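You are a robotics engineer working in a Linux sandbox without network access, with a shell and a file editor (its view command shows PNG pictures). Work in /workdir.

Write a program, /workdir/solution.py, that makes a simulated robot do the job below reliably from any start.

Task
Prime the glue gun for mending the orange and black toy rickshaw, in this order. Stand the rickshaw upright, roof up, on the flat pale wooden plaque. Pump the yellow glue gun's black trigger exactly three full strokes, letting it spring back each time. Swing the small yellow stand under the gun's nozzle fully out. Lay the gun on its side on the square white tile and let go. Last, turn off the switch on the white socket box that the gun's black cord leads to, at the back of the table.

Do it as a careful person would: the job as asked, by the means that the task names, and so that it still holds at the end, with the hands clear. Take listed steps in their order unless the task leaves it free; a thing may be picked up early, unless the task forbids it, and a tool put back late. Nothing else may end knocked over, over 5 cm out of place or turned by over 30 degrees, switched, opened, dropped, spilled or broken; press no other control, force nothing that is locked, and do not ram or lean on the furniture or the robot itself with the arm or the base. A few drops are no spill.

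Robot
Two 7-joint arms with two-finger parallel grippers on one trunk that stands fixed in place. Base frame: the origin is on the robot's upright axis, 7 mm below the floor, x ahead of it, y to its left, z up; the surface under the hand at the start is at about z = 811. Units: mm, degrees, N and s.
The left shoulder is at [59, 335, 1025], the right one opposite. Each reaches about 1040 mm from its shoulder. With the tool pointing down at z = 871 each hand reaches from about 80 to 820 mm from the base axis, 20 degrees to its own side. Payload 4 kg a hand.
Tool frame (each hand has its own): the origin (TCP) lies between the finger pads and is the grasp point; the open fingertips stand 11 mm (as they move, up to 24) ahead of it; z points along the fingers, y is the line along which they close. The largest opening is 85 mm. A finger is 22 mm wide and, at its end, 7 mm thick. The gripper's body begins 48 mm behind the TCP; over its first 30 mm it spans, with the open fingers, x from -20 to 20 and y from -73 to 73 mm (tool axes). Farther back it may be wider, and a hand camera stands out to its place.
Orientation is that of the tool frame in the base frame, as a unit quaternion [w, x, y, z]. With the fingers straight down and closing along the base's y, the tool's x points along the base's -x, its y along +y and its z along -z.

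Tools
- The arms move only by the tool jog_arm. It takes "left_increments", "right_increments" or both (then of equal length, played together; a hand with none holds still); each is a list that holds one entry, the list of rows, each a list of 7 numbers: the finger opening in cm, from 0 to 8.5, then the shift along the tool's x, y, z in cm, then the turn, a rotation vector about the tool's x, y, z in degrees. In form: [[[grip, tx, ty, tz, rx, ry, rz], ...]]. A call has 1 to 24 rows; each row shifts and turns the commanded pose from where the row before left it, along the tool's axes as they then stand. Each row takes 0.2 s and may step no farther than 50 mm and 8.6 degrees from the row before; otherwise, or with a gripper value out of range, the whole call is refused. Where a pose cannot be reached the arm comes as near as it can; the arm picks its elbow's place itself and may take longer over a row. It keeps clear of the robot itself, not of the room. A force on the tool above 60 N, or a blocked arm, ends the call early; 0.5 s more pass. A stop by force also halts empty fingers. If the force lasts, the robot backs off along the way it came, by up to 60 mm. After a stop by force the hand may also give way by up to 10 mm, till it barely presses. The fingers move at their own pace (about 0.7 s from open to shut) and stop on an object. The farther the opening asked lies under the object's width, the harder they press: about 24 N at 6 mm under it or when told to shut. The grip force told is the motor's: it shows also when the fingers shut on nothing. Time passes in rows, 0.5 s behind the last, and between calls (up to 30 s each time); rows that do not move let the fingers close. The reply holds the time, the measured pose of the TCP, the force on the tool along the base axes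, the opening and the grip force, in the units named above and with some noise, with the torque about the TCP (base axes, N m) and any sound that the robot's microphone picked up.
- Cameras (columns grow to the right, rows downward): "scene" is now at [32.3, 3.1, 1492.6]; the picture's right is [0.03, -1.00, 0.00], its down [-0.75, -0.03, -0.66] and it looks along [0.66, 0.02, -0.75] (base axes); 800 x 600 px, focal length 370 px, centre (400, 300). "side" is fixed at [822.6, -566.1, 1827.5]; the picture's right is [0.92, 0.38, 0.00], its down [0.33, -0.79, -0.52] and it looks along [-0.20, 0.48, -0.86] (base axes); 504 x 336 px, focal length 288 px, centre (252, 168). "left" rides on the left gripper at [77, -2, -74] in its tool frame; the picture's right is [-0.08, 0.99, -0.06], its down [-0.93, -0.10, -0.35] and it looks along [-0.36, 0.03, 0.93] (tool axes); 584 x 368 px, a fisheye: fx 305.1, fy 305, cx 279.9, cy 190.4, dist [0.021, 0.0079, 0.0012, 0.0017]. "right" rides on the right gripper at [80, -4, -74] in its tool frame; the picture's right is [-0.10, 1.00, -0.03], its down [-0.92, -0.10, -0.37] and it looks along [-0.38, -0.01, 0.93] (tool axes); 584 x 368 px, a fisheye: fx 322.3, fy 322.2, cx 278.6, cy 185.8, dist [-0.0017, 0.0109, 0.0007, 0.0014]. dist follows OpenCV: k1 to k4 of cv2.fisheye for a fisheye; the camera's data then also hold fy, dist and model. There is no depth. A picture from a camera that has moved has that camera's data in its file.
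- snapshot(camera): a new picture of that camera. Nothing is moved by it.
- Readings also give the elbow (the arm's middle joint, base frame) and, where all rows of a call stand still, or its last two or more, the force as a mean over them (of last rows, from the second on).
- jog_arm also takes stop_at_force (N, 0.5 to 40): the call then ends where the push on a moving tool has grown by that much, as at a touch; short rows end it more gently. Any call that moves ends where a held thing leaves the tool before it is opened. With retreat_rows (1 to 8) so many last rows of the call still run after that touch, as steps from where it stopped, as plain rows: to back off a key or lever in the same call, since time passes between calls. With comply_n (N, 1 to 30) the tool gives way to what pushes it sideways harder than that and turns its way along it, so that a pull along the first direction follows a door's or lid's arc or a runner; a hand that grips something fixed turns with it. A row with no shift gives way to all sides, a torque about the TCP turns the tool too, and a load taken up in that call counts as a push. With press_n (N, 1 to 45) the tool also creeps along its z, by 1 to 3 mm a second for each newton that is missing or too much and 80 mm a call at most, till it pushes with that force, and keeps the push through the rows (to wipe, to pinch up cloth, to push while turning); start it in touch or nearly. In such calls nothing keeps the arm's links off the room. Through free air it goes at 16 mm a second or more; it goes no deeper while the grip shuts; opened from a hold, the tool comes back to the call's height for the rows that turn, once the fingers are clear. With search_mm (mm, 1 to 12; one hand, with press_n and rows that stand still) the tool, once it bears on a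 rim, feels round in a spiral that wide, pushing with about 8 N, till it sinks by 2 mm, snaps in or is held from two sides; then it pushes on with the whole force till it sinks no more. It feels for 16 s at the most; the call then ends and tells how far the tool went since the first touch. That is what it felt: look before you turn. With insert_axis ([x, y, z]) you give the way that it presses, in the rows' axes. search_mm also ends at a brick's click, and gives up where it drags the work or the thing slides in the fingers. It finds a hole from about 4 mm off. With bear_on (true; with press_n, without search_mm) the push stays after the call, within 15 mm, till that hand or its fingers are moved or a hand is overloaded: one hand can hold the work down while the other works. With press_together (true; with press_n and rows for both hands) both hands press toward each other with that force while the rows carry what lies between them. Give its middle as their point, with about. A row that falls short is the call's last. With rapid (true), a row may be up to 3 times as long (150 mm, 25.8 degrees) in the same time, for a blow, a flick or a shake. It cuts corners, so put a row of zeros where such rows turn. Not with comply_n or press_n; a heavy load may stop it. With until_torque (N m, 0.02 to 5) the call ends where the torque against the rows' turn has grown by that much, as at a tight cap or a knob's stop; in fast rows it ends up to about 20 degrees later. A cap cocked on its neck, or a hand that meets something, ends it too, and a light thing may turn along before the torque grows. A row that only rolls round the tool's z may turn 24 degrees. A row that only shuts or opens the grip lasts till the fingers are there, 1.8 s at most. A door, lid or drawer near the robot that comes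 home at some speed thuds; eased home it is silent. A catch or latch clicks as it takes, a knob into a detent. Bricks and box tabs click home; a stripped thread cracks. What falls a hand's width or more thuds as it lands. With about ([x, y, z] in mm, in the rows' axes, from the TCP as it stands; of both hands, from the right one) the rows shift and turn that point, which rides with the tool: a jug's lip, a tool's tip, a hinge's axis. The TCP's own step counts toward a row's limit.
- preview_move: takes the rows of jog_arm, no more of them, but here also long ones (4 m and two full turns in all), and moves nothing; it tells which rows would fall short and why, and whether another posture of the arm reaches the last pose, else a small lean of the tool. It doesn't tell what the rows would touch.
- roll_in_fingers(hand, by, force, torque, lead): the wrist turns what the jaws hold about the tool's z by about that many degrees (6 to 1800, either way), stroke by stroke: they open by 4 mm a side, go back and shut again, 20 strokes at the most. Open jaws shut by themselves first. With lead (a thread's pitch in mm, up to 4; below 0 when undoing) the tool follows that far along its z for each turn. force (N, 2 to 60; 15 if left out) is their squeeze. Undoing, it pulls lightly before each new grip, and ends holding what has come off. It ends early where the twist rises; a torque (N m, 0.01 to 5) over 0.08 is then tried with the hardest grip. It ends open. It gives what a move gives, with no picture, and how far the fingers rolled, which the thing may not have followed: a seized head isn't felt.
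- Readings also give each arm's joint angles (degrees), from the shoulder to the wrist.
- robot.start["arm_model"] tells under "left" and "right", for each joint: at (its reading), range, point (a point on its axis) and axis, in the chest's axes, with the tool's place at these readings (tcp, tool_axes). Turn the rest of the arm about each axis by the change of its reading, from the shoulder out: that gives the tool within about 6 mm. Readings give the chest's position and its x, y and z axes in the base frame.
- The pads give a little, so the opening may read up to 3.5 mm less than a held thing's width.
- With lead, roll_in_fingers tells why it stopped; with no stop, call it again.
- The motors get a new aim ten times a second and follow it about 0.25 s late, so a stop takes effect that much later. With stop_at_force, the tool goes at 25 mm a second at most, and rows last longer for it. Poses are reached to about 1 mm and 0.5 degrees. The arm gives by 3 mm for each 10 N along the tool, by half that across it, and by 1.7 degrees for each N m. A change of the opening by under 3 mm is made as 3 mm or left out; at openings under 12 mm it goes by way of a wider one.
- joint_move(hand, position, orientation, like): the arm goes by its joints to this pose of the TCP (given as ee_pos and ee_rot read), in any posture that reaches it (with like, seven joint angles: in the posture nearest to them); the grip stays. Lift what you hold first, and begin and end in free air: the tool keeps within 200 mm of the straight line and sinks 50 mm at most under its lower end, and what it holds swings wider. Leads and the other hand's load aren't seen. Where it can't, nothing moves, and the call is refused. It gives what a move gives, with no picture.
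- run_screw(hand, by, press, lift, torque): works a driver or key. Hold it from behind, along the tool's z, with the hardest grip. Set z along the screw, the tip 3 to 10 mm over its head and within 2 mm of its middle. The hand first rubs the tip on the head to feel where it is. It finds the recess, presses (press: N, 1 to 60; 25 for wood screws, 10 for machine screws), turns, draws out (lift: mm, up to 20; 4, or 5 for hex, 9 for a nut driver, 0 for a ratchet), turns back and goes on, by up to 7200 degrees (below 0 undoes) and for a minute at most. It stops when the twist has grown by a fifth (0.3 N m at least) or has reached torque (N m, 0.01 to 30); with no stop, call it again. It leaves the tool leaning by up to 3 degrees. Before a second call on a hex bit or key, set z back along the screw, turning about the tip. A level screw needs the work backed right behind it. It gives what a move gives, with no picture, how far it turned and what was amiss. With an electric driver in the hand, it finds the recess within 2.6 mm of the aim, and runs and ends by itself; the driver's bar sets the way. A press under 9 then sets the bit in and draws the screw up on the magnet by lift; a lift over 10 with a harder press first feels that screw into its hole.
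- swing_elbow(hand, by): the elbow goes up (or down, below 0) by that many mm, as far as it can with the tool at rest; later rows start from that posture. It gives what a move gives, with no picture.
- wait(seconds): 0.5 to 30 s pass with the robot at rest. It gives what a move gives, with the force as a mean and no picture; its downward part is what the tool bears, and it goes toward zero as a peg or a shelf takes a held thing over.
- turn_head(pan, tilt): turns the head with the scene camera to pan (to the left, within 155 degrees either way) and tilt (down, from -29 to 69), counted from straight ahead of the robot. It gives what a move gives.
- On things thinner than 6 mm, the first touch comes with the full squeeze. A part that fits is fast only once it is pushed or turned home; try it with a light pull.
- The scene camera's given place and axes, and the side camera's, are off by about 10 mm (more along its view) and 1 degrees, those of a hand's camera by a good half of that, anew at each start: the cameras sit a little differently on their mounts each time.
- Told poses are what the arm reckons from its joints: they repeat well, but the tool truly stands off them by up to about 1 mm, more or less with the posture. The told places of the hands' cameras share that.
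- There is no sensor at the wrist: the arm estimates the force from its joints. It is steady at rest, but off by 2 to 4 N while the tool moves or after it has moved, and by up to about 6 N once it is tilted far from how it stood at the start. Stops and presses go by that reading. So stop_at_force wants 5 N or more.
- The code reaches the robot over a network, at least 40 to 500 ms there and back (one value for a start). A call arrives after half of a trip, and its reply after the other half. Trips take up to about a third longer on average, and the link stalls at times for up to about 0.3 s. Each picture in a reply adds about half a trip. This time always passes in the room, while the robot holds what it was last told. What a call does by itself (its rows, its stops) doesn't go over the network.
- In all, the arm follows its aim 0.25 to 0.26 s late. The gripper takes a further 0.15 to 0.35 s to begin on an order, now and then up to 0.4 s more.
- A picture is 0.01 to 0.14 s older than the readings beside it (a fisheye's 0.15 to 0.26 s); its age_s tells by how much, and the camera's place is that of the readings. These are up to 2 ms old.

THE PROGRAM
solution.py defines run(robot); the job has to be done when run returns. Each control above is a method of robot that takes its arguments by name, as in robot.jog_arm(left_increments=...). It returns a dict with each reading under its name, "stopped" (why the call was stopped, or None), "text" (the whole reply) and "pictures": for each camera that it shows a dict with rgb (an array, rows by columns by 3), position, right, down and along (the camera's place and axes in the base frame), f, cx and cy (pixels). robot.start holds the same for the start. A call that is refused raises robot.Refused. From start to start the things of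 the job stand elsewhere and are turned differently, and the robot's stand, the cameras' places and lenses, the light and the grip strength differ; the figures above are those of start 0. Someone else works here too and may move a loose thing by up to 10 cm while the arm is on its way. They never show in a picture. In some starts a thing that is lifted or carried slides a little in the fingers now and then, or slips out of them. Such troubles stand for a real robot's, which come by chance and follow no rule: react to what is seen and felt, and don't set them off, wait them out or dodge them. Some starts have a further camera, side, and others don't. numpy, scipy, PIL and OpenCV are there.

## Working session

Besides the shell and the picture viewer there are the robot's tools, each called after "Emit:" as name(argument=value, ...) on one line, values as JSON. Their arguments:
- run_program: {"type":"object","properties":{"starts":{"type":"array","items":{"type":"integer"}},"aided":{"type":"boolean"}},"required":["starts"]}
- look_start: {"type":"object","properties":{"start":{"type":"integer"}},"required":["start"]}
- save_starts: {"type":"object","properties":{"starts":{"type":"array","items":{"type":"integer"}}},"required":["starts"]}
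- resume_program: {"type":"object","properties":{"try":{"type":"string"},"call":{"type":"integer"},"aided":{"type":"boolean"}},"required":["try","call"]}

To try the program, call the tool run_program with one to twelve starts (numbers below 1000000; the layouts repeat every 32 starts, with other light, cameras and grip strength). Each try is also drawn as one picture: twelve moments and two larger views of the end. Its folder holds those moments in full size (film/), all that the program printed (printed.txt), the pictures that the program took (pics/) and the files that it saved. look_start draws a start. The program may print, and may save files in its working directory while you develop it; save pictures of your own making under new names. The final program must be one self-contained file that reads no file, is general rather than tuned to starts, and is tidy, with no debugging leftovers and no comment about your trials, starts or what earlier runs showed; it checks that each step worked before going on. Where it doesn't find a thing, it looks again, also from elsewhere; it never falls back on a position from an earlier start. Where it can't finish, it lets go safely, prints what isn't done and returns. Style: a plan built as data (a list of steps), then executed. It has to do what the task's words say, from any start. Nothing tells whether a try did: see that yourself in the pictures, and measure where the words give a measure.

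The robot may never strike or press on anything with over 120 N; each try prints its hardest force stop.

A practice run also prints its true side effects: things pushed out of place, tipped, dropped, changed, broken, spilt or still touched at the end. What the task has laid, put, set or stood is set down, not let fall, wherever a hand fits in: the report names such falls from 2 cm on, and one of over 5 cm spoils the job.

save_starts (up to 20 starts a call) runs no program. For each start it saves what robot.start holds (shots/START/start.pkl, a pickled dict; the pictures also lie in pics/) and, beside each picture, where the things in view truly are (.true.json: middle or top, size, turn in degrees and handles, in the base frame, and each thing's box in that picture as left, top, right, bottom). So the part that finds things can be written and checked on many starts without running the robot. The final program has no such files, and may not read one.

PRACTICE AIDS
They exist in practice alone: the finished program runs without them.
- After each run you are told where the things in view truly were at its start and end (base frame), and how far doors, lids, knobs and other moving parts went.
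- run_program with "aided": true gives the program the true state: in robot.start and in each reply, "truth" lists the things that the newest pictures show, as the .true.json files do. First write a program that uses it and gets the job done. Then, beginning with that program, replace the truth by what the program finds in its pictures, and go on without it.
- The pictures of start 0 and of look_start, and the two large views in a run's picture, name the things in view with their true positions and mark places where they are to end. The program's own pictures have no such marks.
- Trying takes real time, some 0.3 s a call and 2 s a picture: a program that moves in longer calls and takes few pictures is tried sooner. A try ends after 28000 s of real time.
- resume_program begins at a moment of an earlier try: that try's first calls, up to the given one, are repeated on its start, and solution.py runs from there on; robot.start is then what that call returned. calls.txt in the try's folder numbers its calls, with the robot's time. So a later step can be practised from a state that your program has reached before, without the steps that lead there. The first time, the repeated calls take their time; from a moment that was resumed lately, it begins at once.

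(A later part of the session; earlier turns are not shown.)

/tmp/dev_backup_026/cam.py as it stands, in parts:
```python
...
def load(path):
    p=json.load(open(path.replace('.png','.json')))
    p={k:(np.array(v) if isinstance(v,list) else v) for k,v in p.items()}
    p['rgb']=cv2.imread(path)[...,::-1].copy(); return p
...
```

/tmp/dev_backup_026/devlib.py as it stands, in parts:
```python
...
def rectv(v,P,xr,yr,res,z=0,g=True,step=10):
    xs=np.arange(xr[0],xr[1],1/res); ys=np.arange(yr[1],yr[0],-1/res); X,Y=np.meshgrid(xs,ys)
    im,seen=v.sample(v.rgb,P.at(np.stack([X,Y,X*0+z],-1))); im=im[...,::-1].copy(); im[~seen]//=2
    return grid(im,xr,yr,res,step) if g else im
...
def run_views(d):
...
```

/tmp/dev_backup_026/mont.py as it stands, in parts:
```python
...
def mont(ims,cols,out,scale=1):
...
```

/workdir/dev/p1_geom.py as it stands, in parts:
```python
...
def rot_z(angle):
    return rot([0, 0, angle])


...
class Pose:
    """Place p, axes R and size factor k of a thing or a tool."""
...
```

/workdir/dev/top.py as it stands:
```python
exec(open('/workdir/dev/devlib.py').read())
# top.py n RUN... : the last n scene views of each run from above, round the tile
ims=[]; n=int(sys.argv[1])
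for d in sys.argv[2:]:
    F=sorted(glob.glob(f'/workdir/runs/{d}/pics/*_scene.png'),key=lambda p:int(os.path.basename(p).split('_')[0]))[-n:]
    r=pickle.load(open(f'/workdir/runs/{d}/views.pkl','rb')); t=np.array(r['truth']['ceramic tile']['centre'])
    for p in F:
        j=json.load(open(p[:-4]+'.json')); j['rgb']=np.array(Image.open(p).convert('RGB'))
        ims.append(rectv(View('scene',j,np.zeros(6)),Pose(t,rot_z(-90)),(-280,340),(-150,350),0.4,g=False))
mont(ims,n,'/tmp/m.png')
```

Emit:
run_program(starts=[36,41,33,34,42,38], aided=true)

```text
start 36: the program ran to its end; ended at 282 s after 152 calls; force stops 0; side effects: none; picture: runs/036_start36/film.png
truly, at the start (base frame, mm): toy rickshaw middle [558.0, 476.0, 762.0], turned 89.0 degrees; wooden plaque middle [346.0, 307.0, 739.0], turned 89.0 degrees; glue gun trigger middle [632.0, -6.0, 753.0], slid to -0.0 (shut 0.0, open 14.0); glue gun stand middle [708.0, -17.0, 762.0], turned to 0.0 degrees (shut 0.0, open 80.0); glue gun middle [649.0, 8.0, 754.0], turned 1.0 degrees; ceramic tile middle [326.0, -189.0, 736.0], turned -173.0 degrees; socket switch middle [874.0, -469.0, 782.0], turned to 10.0 degrees (shut -10.0, open 10.0); rear axle middle [570.0, -189.0, 744.0], turned to 0.0 degrees (shut 0.0, open 360.0); toy truck middle [573.0, -224.0, 757.0], turned -84.0 degrees; glue gun cord middle [554.0, -249.0, 739.0]; front axle middle [576.0, -255.0, 744.0], turned to 0.0 degrees (shut 0.0, open 360.0); toy wheel middle [734.0, 173.0, 736.0], turned -96.0 degrees; toy wheel middle [747.0, 188.0, 736.0], turned -71.0 degrees; red paint jar middle [723.0, 70.0, 751.0], turned -124.0 degrees; toy wheel middle [756.0, 170.0, 736.0], turned -46.0 degrees; yellow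 paint jar middle [712.0, 40.0, 751.0], turned -156.0 degrees
truly, at the end (base frame, mm): toy rickshaw middle [346.0, 307.0, 774.0], turned -92.0 degrees; wooden plaque middle [346.0, 307.0, 739.0], turned 89.0 degrees; glue gun trigger middle [324.0, -184.0, 753.0], slid to -0.0 (shut 0.0, open 14.0); glue gun stand middle [279.0, -232.0, 753.0], turned to 80.0 degrees (shut 0.0, open 80.0); glue gun middle [328.0, -205.0, 752.0], turned -119.0 degrees; ceramic tile middle [316.0, -192.0, 736.0], turned -170.0 degrees; socket switch middle [873.0, -469.0, 782.0], turned to -10.0 degrees (shut -10.0, open 10.0)
truly, parts that move: glue gun trigger slides from 0 (shut) to 14 (open) mm: -0 at the start, -0 to 13.6 on the way, -0 at the end; glue gun stand turns from 0 (shut) to 80 (open) degrees: 0 at the start, 0 to 80 on the way, 80 at the end; socket switch turns from -10 (shut) to 10 (open) degrees: 10 at the start, -10 to 10 on the way, -10 at the end; rear axle turns from 0 (shut) to 360 (open) degrees: 0 at the start, 0 to 0 on the way, 0 at the end; front axle turns from 0 (shut) to 360 (open) degrees: 0 at the start, 0 to 0 on the way, 0 at the end; spray bottle trigger turns from 0 (shut) to 20 (open) degrees: -0 at the start, -0 to -0 on the way, -0 at the end
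All steps done.

start 41: the program ran to its end; ended at 376 s after 184 calls; force stops 0; side effects: tile was pushed out of place; picture: runs/036_start41/film.png
truly, at the start (base frame, mm): toy rickshaw middle [526.0, 336.0, 739.0], turned -34.0 degrees; wooden plaque middle [444.0, 536.0, 717.0], turned 123.0 degrees; glue gun trigger middle [618.0, 146.0, 730.0], slid to -0.0 (shut 0.0, open 13.0); glue gun stand middle [691.0, 152.0, 739.0], turned to 0.0 degrees (shut 0.0, open 80.0); glue gun middle [630.0, 163.0, 732.0], turned 13.0 degrees; ceramic tile middle [375.0, -81.0, 714.0], turned 55.0 degrees; socket switch middle [942.0, -240.0, 758.0], turned to 10.0 degrees (shut -10.0, open 10.0); toy wheel middle [487.0, 335.0, 719.0], turned -42.0 degrees; toy truck middle [607.0, -71.0, 734.0], turned -72.0 degrees; rear axle middle [597.0, -40.0, 722.0], turned to 0.0 degrees (shut 0.0, open 360.0); front axle middle [617.0, -100.0, 722.0], turned to 0.0 degrees (shut 0.0, open 360.0); glue gun cord middle [626.0, -107.0, 717.0]; toy wheel middle [676.0, 335.0, 714.0], turned -84.0 degrees; toy wheel middle [685.0, 352.0, 714.0], turned -59.0 degrees; clay pot middle [644.0, -198.0, 743.0], turned -84.0 degrees; toy wheel middle [697.0, 337.0, 714.0], turned -34.0 degrees
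truly, at the end (base frame, mm): toy rickshaw middle [444.0, 537.0, 750.0], turned -58.0 degrees; wooden plaque middle [444.0, 536.0, 717.0], turned 123.0 degrees; glue gun trigger middle [345.0, -94.0, 729.0], slid to -0.0 (shut 0.0, open 13.0); glue gun stand middle [320.0, -152.0, 730.0], turned to 80.0 degrees (shut 0.0, open 80.0); glue gun middle [355.0, -112.0, 727.0], turned -99.0 degrees; ceramic tile middle [329.0, -111.0, 714.0], turned 36.0 degrees; socket switch middle [941.0, -240.0, 758.0], turned to -10.0 degrees (shut -10.0, open 10.0); toy wheel middle [408.0, 552.0, 730.0], turned -80.0 degrees
truly, parts that move: glue gun trigger slides from 0 (shut) to 13 (open) mm: -0 at the start, -0 to 13.1 on the way, -0 at the end; glue gun stand turns from 0 (shut) to 80 (open) degrees: 0 at the start, 0 to 80 on the way, 80 at the end; socket switch turns from -10 (shut) to 10 (open) degrees: 10 at the start, -10 to 10 on the way, -10 at the end; rear axle turns from 0 (shut) to 360 (open) degrees: 0 at the start, 0 to 0 on the way, 0 at the end; front axle turns from 0 (shut) to 360 (open) degrees: 0 at the start, 0 to 0 on the way, 0 at the end; spray bottle trigger turns from 0 (shut) to 20 (open) degrees: -0 at the start, -0 to -0 on the way, -0 at the end
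lay the glue gun on the tile: the check failed
All steps done.

start 33: the program ran to its end; ended at 300 s after 149 calls; force stops 0; side effects: none; picture: runs/036_start33/film.png
truly, at the start (base frame, mm): toy rickshaw middle [497.0, 202.0, 822.0], turned -17.0 degrees; wooden plaque middle [254.0, 268.0, 797.0], turned -2.0 degrees; glue gun trigger middle [592.0, -7.0, 812.0], slid to -0.0 (shut 0.0, open 15.0); glue gun stand middle [674.0, -15.0, 822.0], turned to 0.0 degrees (shut 0.0, open 80.0); glue gun middle [609.0, 9.0, 814.0], turned 4.0 degrees; ceramic tile middle [274.0, 74.0, 794.0], turned 96.0 degrees; socket switch middle [874.0, -495.0, 844.0], turned to 10.0 degrees (shut -10.0, open 10.0); toy wheel middle [456.0, 188.0, 800.0], turned -26.0 degrees; rear axle middle [533.0, -208.0, 803.0], turned to 0.0 degrees (shut 0.0, open 360.0); toy truck middle [538.0, -245.0, 817.0], turned -82.0 degrees; front axle middle [543.0, -278.0, 803.0], turned to 0.0 degrees (shut 0.0, open 360.0); glue gun cord middle [550.0, -285.0, 797.0]; toy wheel middle [692.0, 190.0, 794.0], turned -94.0 degrees; toy wheel middle [706.0, 206.0, 794.0], turned -69.0 degrees; toy wheel middle [716.0, 188.0, 794.0], turned -45.0 degrees; red paint jar middle [686.0, 78.0, 811.0], turned -122.0 degrees
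truly, at the end (base frame, mm): toy rickshaw middle [255.0, 268.0, 835.0], turned -140.0 degrees; wooden plaque middle [254.0, 268.0, 797.0], turned -2.0 degrees; glue gun trigger middle [282.0, 79.0, 812.0], slid to -0.0 (shut 0.0, open 15.0); glue gun stand middle [246.0, 18.0, 812.0], turned to 80.0 degrees (shut 0.0, open 80.0); glue gun middle [291.0, 58.0, 812.0], turned -106.0 degrees; ceramic tile middle [274.0, 75.0, 794.0], turned 95.0 degrees; socket switch middle [873.0, -495.0, 844.0], turned to -10.0 degrees (shut -10.0, open 10.0); clay pot middle [555.0, -391.0, 827.0], turned -94.0 degrees; front axle middle [543.0, -278.0, 803.0], turned to 0.0 degrees (shut 0.0, open 360.0)
truly, parts that move: glue gun trigger slides from 0 (shut) to 15 (open) mm: -0 at the start, -0 to 14.7 on the way, -0 at the end; glue gun stand turns from 0 (shut) to 80 (open) degrees: 0 at the start, 0 to 80 on the way, 80 at the end; socket switch turns from -10 (shut) to 10 (open) degrees: 10 at the start, -10 to 10 on the way, -10 at the end; rear axle turns from 0 (shut) to 360 (open) degrees: 0 at the start, 0 to 0 on the way, 0 at the end; front axle turns from 0 (shut) to 360 (open) degrees: 0 at the start, 0 to 0 on the way, 0 at the end; spray bottle trigger turns from 0 (shut) to 20 (open) degrees: -0 at the start, -0 to -0 on the way, -0 at the end
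All steps done.

start 34: the program ran to its end; ended at 602 s after 284 calls; force stops 0; side effects: none; picture: runs/036_start34/film.png
truly, at the start (base frame, mm): toy rickshaw middle [618.0, 374.0, 755.0], turned 60.0 degrees; wooden plaque middle [448.0, 299.0, 732.0], turned -15.0 degrees; glue gun trigger middle [648.0, 112.0, 746.0], slid to -0.0 (shut 0.0, open 14.0); glue gun stand middle [723.0, 100.0, 755.0], turned to 0.0 degrees (shut 0.0, open 80.0); glue gun middle [664.0, 126.0, 747.0], turned 1.0 degrees; ceramic tile middle [388.0, 136.0, 729.0], turned 128.0 degrees; socket switch middle [884.0, -350.0, 775.0], turned to 10.0 degrees (shut -10.0, open 10.0); toy truck middle [587.0, -104.0, 750.0], turned -85.0 degrees; rear axle middle [584.0, -70.0, 738.0], turned to 0.0 degrees (shut 0.0, open 360.0); glue gun cord middle [575.0, -135.0, 732.0]; front axle middle [590.0, -135.0, 738.0], turned to 0.0 degrees (shut 0.0, open 360.0); clay pot middle [595.0, -240.0, 759.0], turned -97.0 degrees; toy wheel middle [749.0, 288.0, 729.0], turned -97.0 degrees; toy wheel middle [762.0, 302.0, 729.0], turned -72.0 degrees; toy wheel middle [771.0, 285.0, 729.0], turned -47.0 degrees; red paint jar middle [738.0, 186.0, 744.0], turned -125.0 degrees
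truly, at the end (base frame, mm): toy rickshaw middle [447.0, 299.0, 767.0], turned -16.0 degrees; wooden plaque middle [448.0, 299.0, 732.0], turned -15.0 degrees; glue gun trigger middle [405.0, 146.0, 748.0], slid to -0.0 (shut 0.0, open 14.0); glue gun stand middle [375.0, 88.0, 747.0], turned to 80.0 degrees (shut 0.0, open 80.0); glue gun middle [415.0, 126.0, 748.0], turned -103.0 degrees; ceramic tile middle [398.0, 142.0, 729.0], turned 131.0 degrees; socket switch middle [884.0, -350.0, 775.0], turned to 10.0 degrees (shut -10.0, open 10.0); toy wheel middle [410.0, 286.0, 746.0], turned -44.0 degrees
truly, parts that move: glue gun trigger slides from 0 (shut) to 14 (open) mm: -0 at the start, -0 to 13.5 on the way, -0 at the end; glue gun stand turns from 0 (shut) to 80 (open) degrees: 0 at the start, 0 to 80 on the way, 80 at the end; socket switch turns from -10 (shut) to 10 (open) degrees: 10 at the start, 10 to 10 on the way, 10 at the end; rear axle turns from 0 (shut) to 360 (open) degrees: 0 at the start, 0 to 0 on the way, 0 at the end; front axle turns from 0 (shut) to 360 (open) degrees: 0 at the start, 0 to 0 on the way, 0 at the end
lay the glue gun on the tile: the left hand stopped on its way: stopped in row 7 (left hand): the arm was blocked (hand on the other arm); the commanded pose is now the measured one
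lay the glue gun on the tile: the left hand stopped on its way: stopped in row 7 (left hand): the arm was blocked (hand on the other arm); the commanded pose is now the measured one
lay the glue gun on the tile: the left hand stopped on its way: stopped in row 7 (left hand): the arm was blocked (hand on the other arm); the commanded pose is now the measured one
lay the glue gun on the tile: the left hand stopped on its way: stopped in row 7 (left hand): the arm was blocked (hand on the other arm); the commanded pose is now the measured one
lay the glue gun on the tile: the left hand stopped on its way: stopped in row 7 (left hand): the arm was blocked (hand on the other arm); the commanded pose is now the measured one
lay the glue gun on the tile: the left hand stopped on its way: stopped in row 7 (left hand): the arm was blocked (hand on the other arm); the commanded pose is now the measured one
Not done: lay the glue gun on the tile; turn off the switch on the socket box

start 42: the program ran to its end; ended at 461 s after 215 calls; force stops 0; side effects: none; picture: runs/036_start42/film.png
truly, at the start (base frame, mm): toy rickshaw middle [959.0, 329.0, 838.0], turned -81.0 degrees; wooden plaque middle [829.0, 427.0, 813.0], turned 5.0 degrees; glue gun trigger middle [859.0, 10.0, 828.0], slid to -0.0 (shut 0.0, open 15.0); glue gun stand middle [922.0, -43.0, 838.0], turned to 0.0 degrees (shut 0.0, open 80.0); glue gun middle [882.0, 14.0, 829.0], turned -31.0 degrees; ceramic tile middle [551.0, 159.0, 810.0], turned 109.0 degrees; socket switch middle [817.0, -551.0, 859.0], turned to 10.0 degrees (shut -10.0, open 10.0); clay pot middle [611.0, -285.0, 842.0], turned -128.0 degrees; front axle middle [666.0, -186.0, 819.0], turned to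 0.0 degrees (shut 0.0, open 360.0); glue gun cord middle [661.0, -190.0, 813.0]; toy truck middle [681.0, -155.0, 832.0], turned -116.0 degrees; rear axle middle [697.0, -122.0, 819.0], turned to 0.0 degrees (shut 0.0, open 360.0)
truly, at the end (base frame, mm): toy rickshaw middle [832.0, 429.0, 850.0], turned 4.0 degrees; wooden plaque middle [829.0, 427.0, 813.0], turned 5.0 degrees; glue gun trigger middle [552.0, 162.0, 831.0], slid to -0.0 (shut 0.0, open 15.0); glue gun stand middle [494.0, 121.0, 829.0], turned to 80.0 degrees (shut 0.0, open 80.0); glue gun middle [551.0, 139.0, 831.0], turned -130.0 degrees; ceramic tile middle [542.0, 169.0, 810.0], turned 117.0 degrees; socket switch middle [816.0, -551.0, 859.0], turned to -10.0 degrees (shut -10.0, open 10.0); gift card middle [491.0, -658.0, 871.0], its own corners [[496.0, -581.0, 869.0], [421.0, -691.0, 869.0], [487.0, -736.0, 869.0], [561.0, -626.0, 869.0]], 100% lying open
truly, parts that move: glue gun trigger slides from 0 (shut) to 15 (open) mm: -0 at the start, -0 to 13.6 on the way, -0 at the end; glue gun stand turns from 0 (shut) to 80 (open) degrees: 0 at the start, 0 to 80 on the way, 80 at the end; socket switch turns from -10 (shut) to 10 (open) degrees: 10 at the start, -10 to 10 on the way, -10 at the end; front axle turns from 0 (shut) to 360 (open) degrees: 0 at the start, 0 to 0 on the way, 0 at the end; rear axle turns from 0 (shut) to 360 (open) degrees: 0 at the start, 0 to 0 on the way, 0 at the end; steel box lid turns from 0 (shut) to 105 (open) degrees: -0 at the start, -0 to -0 on the way, -0 at the end; spray bottle trigger turns from 0 (shut) to 20 (open) degrees: -0 at the start, -0 to -0 on the way, -0 at the end
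swing the stand fully out: the right hand fell short
All steps done.

start 38: the program ran to its end; ended at 302 s after 168 calls; force stops 0; side effects: none; picture: runs/036_start38/film.png
truly, at the start (base frame, mm): toy rickshaw middle [520.0, 412.0, 854.0], turned 114.0 degrees; wooden plaque middle [318.0, 564.0, 828.0], turned 139.0 degrees; glue gun trigger middle [605.0, 159.0, 844.0], slid to -0.0 (shut 0.0, open 15.0); glue gun stand middle [689.0, 162.0, 854.0], turned to 0.0 degrees (shut 0.0, open 80.0); glue gun middle [620.0, 177.0, 846.0], turned 11.0 degrees; ceramic tile middle [352.0, 252.0, 826.0], turned -40.0 degrees; socket switch middle [959.0, -294.0, 876.0], turned to 10.0 degrees (shut -10.0, open 10.0); red paint jar middle [688.0, 259.0, 842.0], turned -114.0 degrees; toy wheel middle [679.0, 372.0, 825.0], turned -86.0 degrees; yellow paint jar middle [682.0, 225.0, 842.0], turned -146.0 degrees; toy wheel middle [690.0, 390.0, 825.0], turned -61.0 degrees; toy truck middle [584.0, -89.0, 849.0], turned -74.0 degrees; rear axle middle [574.0, -52.0, 835.0], turned to 0.0 degrees (shut 0.0, open 360.0); toy wheel middle [703.0, 373.0, 825.0], turned -36.0 degrees; orange paint jar middle [723.0, 266.0, 842.0], turned -121.0 degrees; blue paint jar middle [716.0, 233.0, 842.0], turned -156.0 degrees
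truly, at the end (base frame, mm): toy rickshaw middle [317.0, 567.0, 867.0], turned 137.0 degrees; wooden plaque middle [318.0, 564.0, 828.0], turned 139.0 degrees; glue gun trigger middle [361.0, 258.0, 846.0], slid to -0.0 (shut 0.0, open 15.0); glue gun stand middle [327.0, 195.0, 845.0], turned to 80.0 degrees (shut 0.0, open 80.0); glue gun middle [371.0, 236.0, 846.0], turned -104.0 degrees; ceramic tile middle [354.0, 256.0, 826.0], turned -40.0 degrees; socket switch middle [957.0, -294.0, 876.0], turned to -10.0 degrees (shut -10.0, open 10.0)
truly, parts that move: glue gun trigger slides from 0 (shut) to 15 (open) mm: -0 at the start, -0 to 15 on the way, -0 at the end; glue gun stand turns from 0 (shut) to 80 (open) degrees: 0 at the start, 0 to 80 on the way, 80 at the end; socket switch turns from -10 (shut) to 10 (open) degrees: 10 at the start, -10 to 10 on the way, -10 at the end; rear axle turns from 0 (shut) to 360 (open) degrees: 0 at the start, 0 to 0 on the way, 0 at the end; front axle turns from 0 (shut) to 360 (open) degrees: 0 at the start, 0 to 0 on the way, 0 at the end; spray bottle trigger turns from 0 (shut) to 20 (open) degrees: -0 at the start, -0 to -0 on the way, -0 at the end
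All steps done.
```

```bash
cd /workdir && cat > dev/step.sh <<'EOF'
#!/bin/bash
# step.sh RUN WORD [nth] [width]: log of the nth try of a step
awk -v w="===== $2" -v n=${3:-1} '/=====/{f=0} index($0,w){c++; if(c==n)f=1} f' /workdir/runs/$1/log.txt | grep -v ' view ' | sed 's/ {.*//; s/  */ /g; s/\[ /[/g; s/ \]/]/g; s/\. / /g; s/\.\]/]/g; s/stopped in row [0-9]* ([a-z]* hand): //; s/glue gun/gun/; s/toy rickshaw/toy/; s/ceramic //; s/ k [01].[0-9]*//; s/\.0\b//g' | cut -c1-${4:-115}
EOF
bash dev/step.sh 036_start41 lay 1; bash dev/step.sh 036_start41 lay 2 | grep -E "tile"; echo; bash dev/step.sh 036_start34 lay 1 130 | head -16
```

```text
 227.8 ===== lay the gun on the tile
 232.9 mv r [299 -460 1130] h 30 l 10 err 0.9 0.3 F [-0.6 -1 0.5] w 85.1 0.1 q [-41, -13, -9, 103, -3, 80, 63] 
 237.6 TRUE gun [385, -94, 824] -107 1
 237.6 TRUE tile [340, -102, 714] 39 0
 237.6 mv l [406 -42 838] h 179 l 1 err 1.4 0.5 F [0.4 2.3 -3.5] w 33.9 45.8 q [16, 54, -58, 88, 48, 65, 98] 
 242.5 mv r [422 -172 853] h -62 l 30 err 2.9 0.2 F [-1.2 0.5 1.6] w 50.6 0 q [-13, 38, -23, 106, -18, 51, -56] 
 242.5 FOLLOW gun 0.82 [384 -92.7 824.2] yaw -107 tilt 0.9 ERR [-1 1.3 0.2] -0 1.3
 242.5 FOLLOW tile 0.5 [364.8 -83 712.6] yaw 39.6 tilt 0 ERR [24.8 19 -1.4] 0.6
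 242.5 locate tile right [0.87, 0.06, 0.02, 0.04, 0.01, 0.01]
 242.5 -> [340 -101.5 712.1] yaw 39 tilt 0.1 ERR [-0 0.5 -1.9] 0
 249.5 mv r [300 -459 1131] h 30 l 10 err 1.6 0.2 F [-1.4 -0.1 0.9] w 85.1 0.1 q [-44, -13, -11, 103, -3, 80, 63] 
 251.2 TRUE gun [352, -114, 823] -106 1
 251.2 TRUE tile [337, -106, 714] 37 0
 251.2 mv l [372 -62 837] h 179 l 2 err 0.4 0.4 F [0.8 0.1 -3] w 33.9 45.8 q [19, 55, -59, 89, 47, 66, 93] 
 256.2 mv r [388 -189 854] h -61 l 30 err 0.6 0.3 F [-2.1 0.2 2.8] w 50.6 0.1 q [-17, 35, -25, 112, -18, 49, -53] 
 256.2 FOLLOW gun 0.84 [351.4 -113.2 824] yaw -106.3 tilt 0.2 ERR [-0.6 0.8 1] -0.3 1.2
 256.2 FOLLOW tile 0.99 [337.2 -104.2 712.1] yaw 37.6 tilt 0.1 ERR [0.2 1.8 -1.9] 0.6
 259.6 mv r [358 -143 758] h -61 l 30 err 0.3 0.3 F [-1.8 0.9 2.1] w 0 36.9 q [-11, 48, -26, 120, -20, 27, -52] 
 262.7 mv r [355 -137 743] h -61 l 30 err 6.4 0.3 F [-1 1.2 1.4] w 0 35.7 q [-10, 50, -26, 120, -20, 24, -51] the f
 263.9 mv r [355 -137 743] h -61 l 30 err 3.9 0.2 F [-1.2 0.5 11.6] w 0 35.9 q [-10, 50, -27, 120, -20, 24, -51] 
 266.2 TRUE gun [348, -116, 742] -106 1
 266.2 mv l [369 -64 756] h 179 l 2 err 0.9 0.2 F [0.3 0.3 -3.3] w 33.9 45.4 q [22, 61, -53, 92, 54, 57, 89] 
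 267.3 TRUE gun [348, -116, 736] -106 1
 267.3 mv l [369 -64 750] h 179 l 2 err 0.8 0 F [-0.1 0.7 -2.1] w 33.9 46.4 q [22, 62, -52, 92, 54, 56, 89] 
 269.6 TRUE gun [348, -116, 731] -106 1
 269.6 mv l [369 -64 745] h 179 l 2 err 5.7 0 F [-0.4 0.2 -3.1] w 33.9 45.5 q [22, 62, -52, 92, 54, 56, 89] the for
 271.1 TRUE gun [352, -115, 728] -104 5
 271.1 mv l [369 -64 746] h 179 l 2 err 0.4 0.1 F [-0.8 0.2 0.1] w 54.1 0.3 q [22, 62, -52, 92, 54, 56, 89] 
 273.2 TRUE gun [362, -99, 726] -99 9
 273.2 mv l [374 -64 876] h 179 l 2 err 0.6 0 F [-1.3 0.9 -1.9] w 54.1 0.1 q [19, 51, -59, 86, 44, 70, 96] 
 275.4 mv r [387 -194 856] h -61 l 30 err 1.8 0.1 F [-1 0.1 1.9] w 0 37.1 q [-17, 35, -24, 112, -18, 50, -53] 
 280.3 mv r [300 -460 1130] h 30 l 10 err 0.8 0.3 F [-1.1 0.9 0.6] w 84.8 0.1 q [-44, -13, -11, 103, -4, 80, 64] 
 280.3 FOLLOW gun 0.94 [361.1 -98 726.6] yaw -98.8 tilt 6.6 ERR [-0.9 -0 -0.4] 0.2 1.3
 280.3 FOLLOW tile 0.99 [334 -104.5 712.6] yaw 37.1 tilt 0.1 ERR [1 2.5 -1.4] 1.1
 280.3 ===== lay the gun on the tile
 313.1 FOLLOW tile 1 [331.4 -108.7 713.1] yaw 37 tilt 0.2 ERR [0.4 1.3 -0.9] -0
 337.5 FOLLOW tile 0.99 [331 -108.9 713] yaw 36.3 tilt 0.2 ERR [2 2.1 -1] 0.3

 235.5 ===== lay the gun on the tile
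 241.3 mv r [300 -460 1130] h 30 l 10 err 0.5 0.2 F [-0.5 1.8 0.5] w 84.9 0.1 q [-49, -14, -14, 103, -4, 80, 65] 
 242.6 mv l [566 151 778] h -158 l 3 err 0.7 0.2 F [-1.1 -0.5 -2.2] w 35.2 46.9 q [-8, 63, -56, 82, 53, 66, 102] 
 244.4 TRUE gun [563, 93, 746] -85 1
 244.4 mv l [565 151 761] h -158 l 3 err 0.5 0 F [0 0.3 -2.2] w 35.2 46.6 q [-8, 65, -55, 82, 54, 64, 101] 
 246.4 mv l [566 152 759] h -158 l 3 err 8.5 0.5 F [-0.1 0.3 -2] w 35.2 47.1 q [-8, 65, -55, 82, 54, 64, 102] the force on the too
 248.3 mv l [565 151 759] h -158 l 3 err 0.7 0.7 F [0.2 0.1 -0.2] w 55.2 0 q [-8, 65, -55, 82, 54, 64, 101] 
 250.6 mv l [571 150 889] h -158 l 3 err 0.3 0 F [-0.9 -0.2 -0.8] w 55.2 0 q [-9, 56, -61, 75, 46, 78, 107] 
 250.6 FOLLOW gun 0.94 [564.5 94 742.6] yaw -84.5 tilt 5.1 ERR [0.5 1 0.6] 0.5 1.4
 257.5 mv l [577 149 895] h -4 l 5 err 0.4 0.1 F [0.3 -0.1 -0.1] w 58 0 q [6, 46, -25, 71, 17, 72, -27] 
 259.6 mv l [577 150 887] h 22 l 5 err 0.9 0.4 F [-0.3 0 -0.7] w 58 0 q [10, 45, -18, 71, 12, 71, -50] 
 259.6 FOLLOW gun 0.89 [564.1 93.2 743.5] yaw -84.6 tilt 3.3 ERR [0.1 0.2 1.5] 0.4 1.3
 262.7 mv l [568 149 807] h 23 l 3 err 1.2 0.2 F [0.2 -1.2 -0.4] w 58 0 q [9, 49, -18, 81, 14, 56, -52] 
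 262.7 FOLLOW gun 0.93 [563.4 93.5 743.7] yaw -85.1 tilt 2.8 ERR [-0.6 0.5 1.7] -0.1 2.1
 266.7 mv l [566 151 757] h 23 l 3 err 1.7 0.2 F [-1.1 0.6 -0.5] w 58 0 q [10, 53, -16, 82, 15, 50, -53] 
 268.7 mv l [566 151 758] h 23 l 3 err 0.4 0.1 F [-0.9 0.8 -0.2] w 36.1 47 q [10, 53, -16, 82, 15, 50, -53] 
```

```bash
cd /workdir && bash dev/step.sh 036_start34 lay 1 130 | sed -n '20,32p' | grep -v TRUE; for s in 36 33 42 38; do echo == $s; bash dev/step.sh 036_start$s lay 1 | grep -E "TRUE" | tr '\n' ';' | sed 's/TRUE //g'; done; python3 dev/top.py 3 036_start41 036_start36 036_start33 >/dev/null; python3 - <<'EOF'
exec(open('/workdir/dev/devlib.py').read())
ims=[]
for d,t0,t1 in (('036_start41',150,290),('036_start36',150,255),('036_start33',150,275),('036_start38',150,275)):
    V=[v for v in run_views(d) if v.camera=='scene' and t0<=v.t<=t1]; t=np.array(pickle.load(open(f'/workdir/runs/{d}/views.pkl','rb'))['truth']['ceramic tile']['centre'])
    V=(V[-4:]+[V[-1]]*4)[:4]
    for v in V:
        v.hidden[:]=False; im=rectv(v,Pose(t,rot_z(-90)),(-280,340),(-150,350),0.4,g=False); cv2.putText(im,f'{d[-2:]} {v.t}',(3,15),0,0.5,(0,0,255),1); ims.append(im)
mont(ims,4,'/tmp/m.png')
EOF
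```

```text
 275.4 mv l [431 168 853] h -12 l 1 err 0.9 0.1 F [-1.1 0.3 -3.3] w 35.6 46.1 q [3, 31, -28, 109, 20, 45, -30] 
 280.8 mv r [414 39 871] h -75 l 30 err 1.4 0.4 F [0.4 -0.9 0.4] w 49.9 0 q [5, 41, -37, 102, -10, 35, -100] 
 280.8 FOLLOW gun 0.74 [397.1 121.9 843.7] yaw -120.3 tilt 13.2 ERR [0.1 0.9 6.7] -1.3 14.5
 280.8 FOLLOW tile 1 [387.7 136.5 728.2] yaw 38.4 tilt 0 ERR [-0.3 0.5 -0.8] 0.4
 284.9 mv r [400 93 774] h -75 l 30 err 0.6 0.4 F [0.8 0.1 0.5] w 0 37.1 q [16, 52, -32, 102, -10, 20, -100] 
 288.1 mv r [398 102 759] h -75 l 30 err 5.3 0.4 F [0.7 -2 8.9] w 0 36.9 q [17, 54, -32, 101, -10, 18, -100] 
 289.4 mv r [399 103 759] h -75 l 30 err 4.3 0.3 F [-0.1 -2.5 14.8] w 0 36.5 q [17, 54, -32, 101, -10, 18, -100] 
 292.1 mv l [431 166 776] h -11 l 13 err 0.9 0.2 F [-1.1 0.1 -1.9] w 35.6 46.9 q [16, 45, -20, 102, 28, 50, -42] 
 293.3 mv l [431 167 769] h -11 l 13 err 1.6 0.3 F [-0.5 2.1 -0.6] w 35.6 46.8 q [16, 46, -20, 102, 28, 50, -42] 
 295.2 mv l [432 166 768] h -11 l 13 err 9.6 0.6 F [-1.4 2.1 -1.5] w 35.6 47 q [16, 45, -20, 103, 28, 49, -42] the force on the to
== 36
 217.6 gun [333, -204, 846] -118 1; 217.6 tile [318, -192, 736] -171 0; 231.3 gun [327, -206, 766] -119 1; 232.3 gun [327, -205, 759] -119 1; 234.9 gun [327, -206, 753] -119 1;== 33
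 226.9 gun [285, 57, 907] -111 2; 241 gun [284, 58, 826] -111 1; 242.1 gun [284, 59, 819] -111 1; 244.4 gun [285, 59, 813] -111 1; 248.1 gun [290, 58, 812] -107 3;== 42
 390.6 gun [551, 140, 924] -150 1; 407.7 gun [535, 145, 841] -151 4; 408.9 gun [535, 145, 834] -152 4; 411.7 gun [535, 145, 829] -151 4; 413.3 gun [540, 138, 831] -143 2; 415.5 gun [552, 139, 831] -131 2; 415.5 tile [543, 169, 810] 117 0;== 38
 210.9 gun [516, 119, 844] -85 1; 232.6 gun [515, 117, 863] -85 2; 233.8 gun [516, 117, 859] -86 2; 237.6 gun [364, 237, 936] -109 2; 251.3 gun [364, 240, 859] -109 2; 252.4 gun [364, 240, 851] -109 2; 257.8 gun [369, 237, 846] -106 1;
```

View /tmp/m.png

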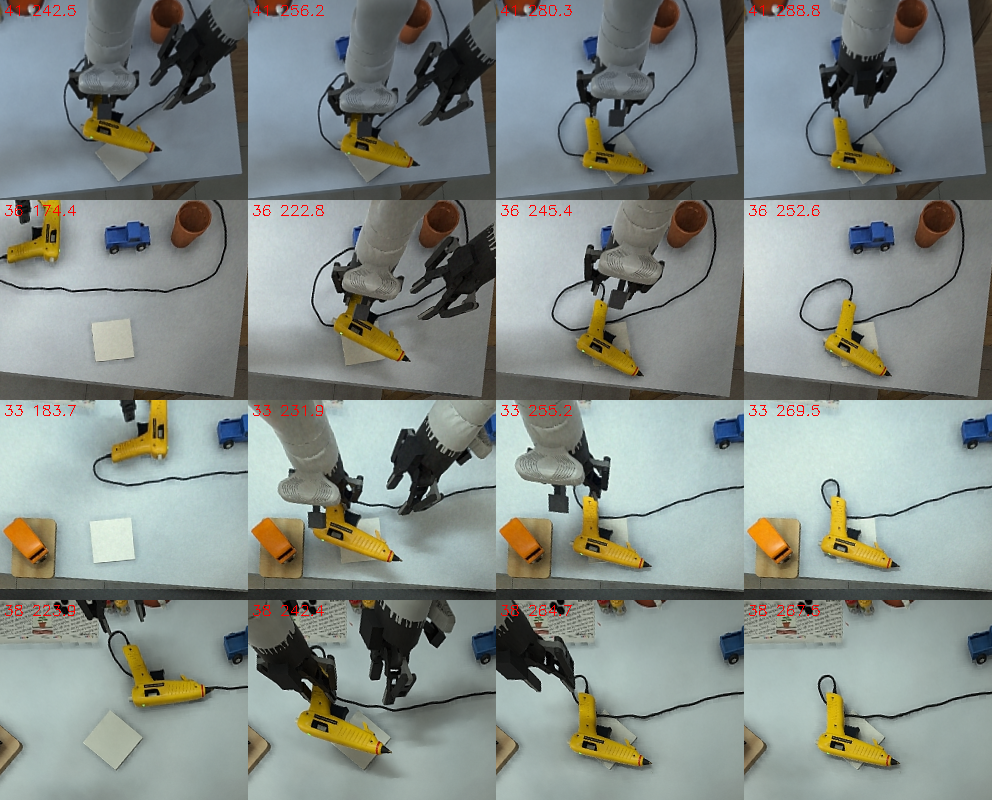

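```bash
cd /workdir && bash dev/step.sh 036_start34 lay 1 150 | sed -n '33,42p' | grep -v TRUE; bash dev/step.sh 036_start34 lay 2 120 | grep -E "FOLLOW gun|TROUB"; bash dev/step.sh 036_start42 swing 1 120 | grep -v TRUE | tail -22 | head -12;  grep -h "FOLLOW glue" runs/036_start3[368]/log.txt | awk '$5<0.86' | cut -c1-120
```

```text
 297.1 mv l [431 171 768] h -11 l 14 err 4.6 0.8 F [0.6 7.1 -0.3] w 54.5 0.1 q [16, 46, -20, 102, 28, 50, -42] 
 299.4 mv l [420 171 812] h -10 l 25 err 90.7 12.2 F [0.1 4.5 -0.9] w 55.2 0 q [19, 48, -20, 91, 24, 71, -40] the arm was blocked (hand on the other a
 299.4 TROUBLE the left hand stopped on its way: the arm was blocked (hand on the other arm); the commanded pose is now the measured one
 300.6 mv r [404 98 782] h -75 l 34 err 1.9 0.6 F [-1.3 -3.1 5.1] w 0 37.2 q [12, 53, -36, 106, -11, 13, -97] 
 302.6 mv r [410 54 848] h -75 l 33 err 1.6 0.4 F [1.2 -0.3 1.2] w 0 37.5 q [4, 44, -39, 107, -12, 22, -96] 
 308.3 mv r [301 -460 1130] h 30 l 10 err 1.1 0.4 F [0.5 2.3 -1.1] w 85.1 0 q [-52, -13, -16, 102, -5, 80, 66] 
 310.2 mv l [420 168 812] h -10 l 24 err 0.1 0 F [-2.4 0.8 -0.4] w 79.1 0.1 q [18, 47, -21, 92, 23, 70, -39] 
 312 mv l [440 141 886] h -10 l 24 err 0.7 0.1 F [-1.1 0.6 -0.9] w 79.1 0 q [20, 44, -22, 81, 20, 83, -36] 
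 313.9 FOLLOW gun 0.87 [407.7 121.1 751.4] yaw -101.3 tilt 2.9 ERR [-0.3 0.1 3.4] 0.7 2.4
 316.9 FOLLOW gun 0.93 [407 121.2 751.4] yaw -101.6 tilt 3.4 ERR [-1 0.2 3.4] 0.4 2.9
 337.2 FOLLOW gun 0.73 [396.1 121.4 841] yaw -119.2 tilt 10.3 ERR [-0.9 0.4 5] -0.2 12.9
 356.4 TROUBLE the left hand stopped on its way: the arm was blocked (hand on the other arm); the commanded pose is now 
 291.5 FOLLOW gun 0.95 [730 91.3 820.7] yaw -34.2 tilt 2.3 ERR [0 0.3 0.7] -0.2 1
 295.6 mv l [683 132 836] h -107 l 3 err 1.2 0.4 F [0.4 0.3 1] w 60 0.1 q [9, 63, -26, 44, 22, 79, 81] 
 297.6 mv l [684 132 835] h -107 l 3 err 0.7 0 F [0.2 0.8 1] w 37.6 37.3 q [9, 63, -26, 44, 22, 79, 81] 
 299 mv l [684 132 858] h -107 l 3 err 0.6 0.1 F [-0.6 1.7 -3] w 37.6 37.5 q [9, 62, -26, 42, 21, 82, 82] 
 302.2 mv l [707 153 858] h -158 l 1 err 0.9 0.4 F [-2.6 0.7 -3.1] w 37.6 37.4 q [6, 64, -34, 39, 31, 83, 131] 
 306.7 mv r [689 -49 962] h -50 l 20 err 1.8 0.3 F [-1.3 0.9 -0.6] w 0 24.4 q [10, 58, -22, 35, -1, 84, -70] 
 306.7 FOLLOW gun 0.9 [705.9 91.4 844.9] yaw -83.3 tilt 1.4 ERR [-0.1 0.4 -0.1] -0.3 0.4
 306.7 STAND 59
 309.2 mv r [689 -24 896] h -53 l 19 err 0.9 0.2 F [-0.7 0.3 -0.6] w 0 23.7 q [12, 62, -20, 37, -1, 79, -74] 
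 311.8 mv r [687 -12 862] h -53 l 19 err 0.5 0.2 F [0 0.2 -0.5] w 0 23.5 q [13, 64, -20, 40, -1, 74, -74] 
 317.2 heard: click
 317.2 mv r [704 39 861] h 56 l 19 err 1.1 0.7 F [1.2 -0.8 -1.1] w 0 23.3 q [18, 74, -30, 18, 10, 85, 29] 
 217.8 FOLLOW glue gun 0.84 [502.  -33.  827.3] yaw -83.5 tilt 3.0 ERR [-1.   1.  -0.7] 0.5 1.8 k 0.995
 231.9 FOLLOW glue gun 0.83 [285.   59.4 906.8] yaw -110.9 tilt 2.7 ERR [-0.   2.4 -0.2] 0.1 0.9 k 0.995
 191.2 FOLLOW glue gun 0.85 [549.1 -26.5 769.9] yaw -83.4 tilt 1.3 ERR [0.1 1.5 0.9] -0.4 0.5 k 1.001
 208.3 FOLLOW glue gun 0.82 [548.9 -26.4 768.8] yaw -83.4 tilt 1.3 ERR [0.9 1.6 0.8] 0.6 0.6 k 1.001
 222.8 FOLLOW glue gun 0.81 [ 333.9 -202.7  846.6] yaw -118.2 tilt 1.9 ERR [0.9 1.3 0.6] -0.2 1.2 k 1.001
 242.4 FOLLOW glue gun 0.79 [364.3 235.4 934.8] yaw -107.6 tilt 3.5 ERR [ 0.3 -0.6 -1.2] 1.4 1.8 k 1.005
```

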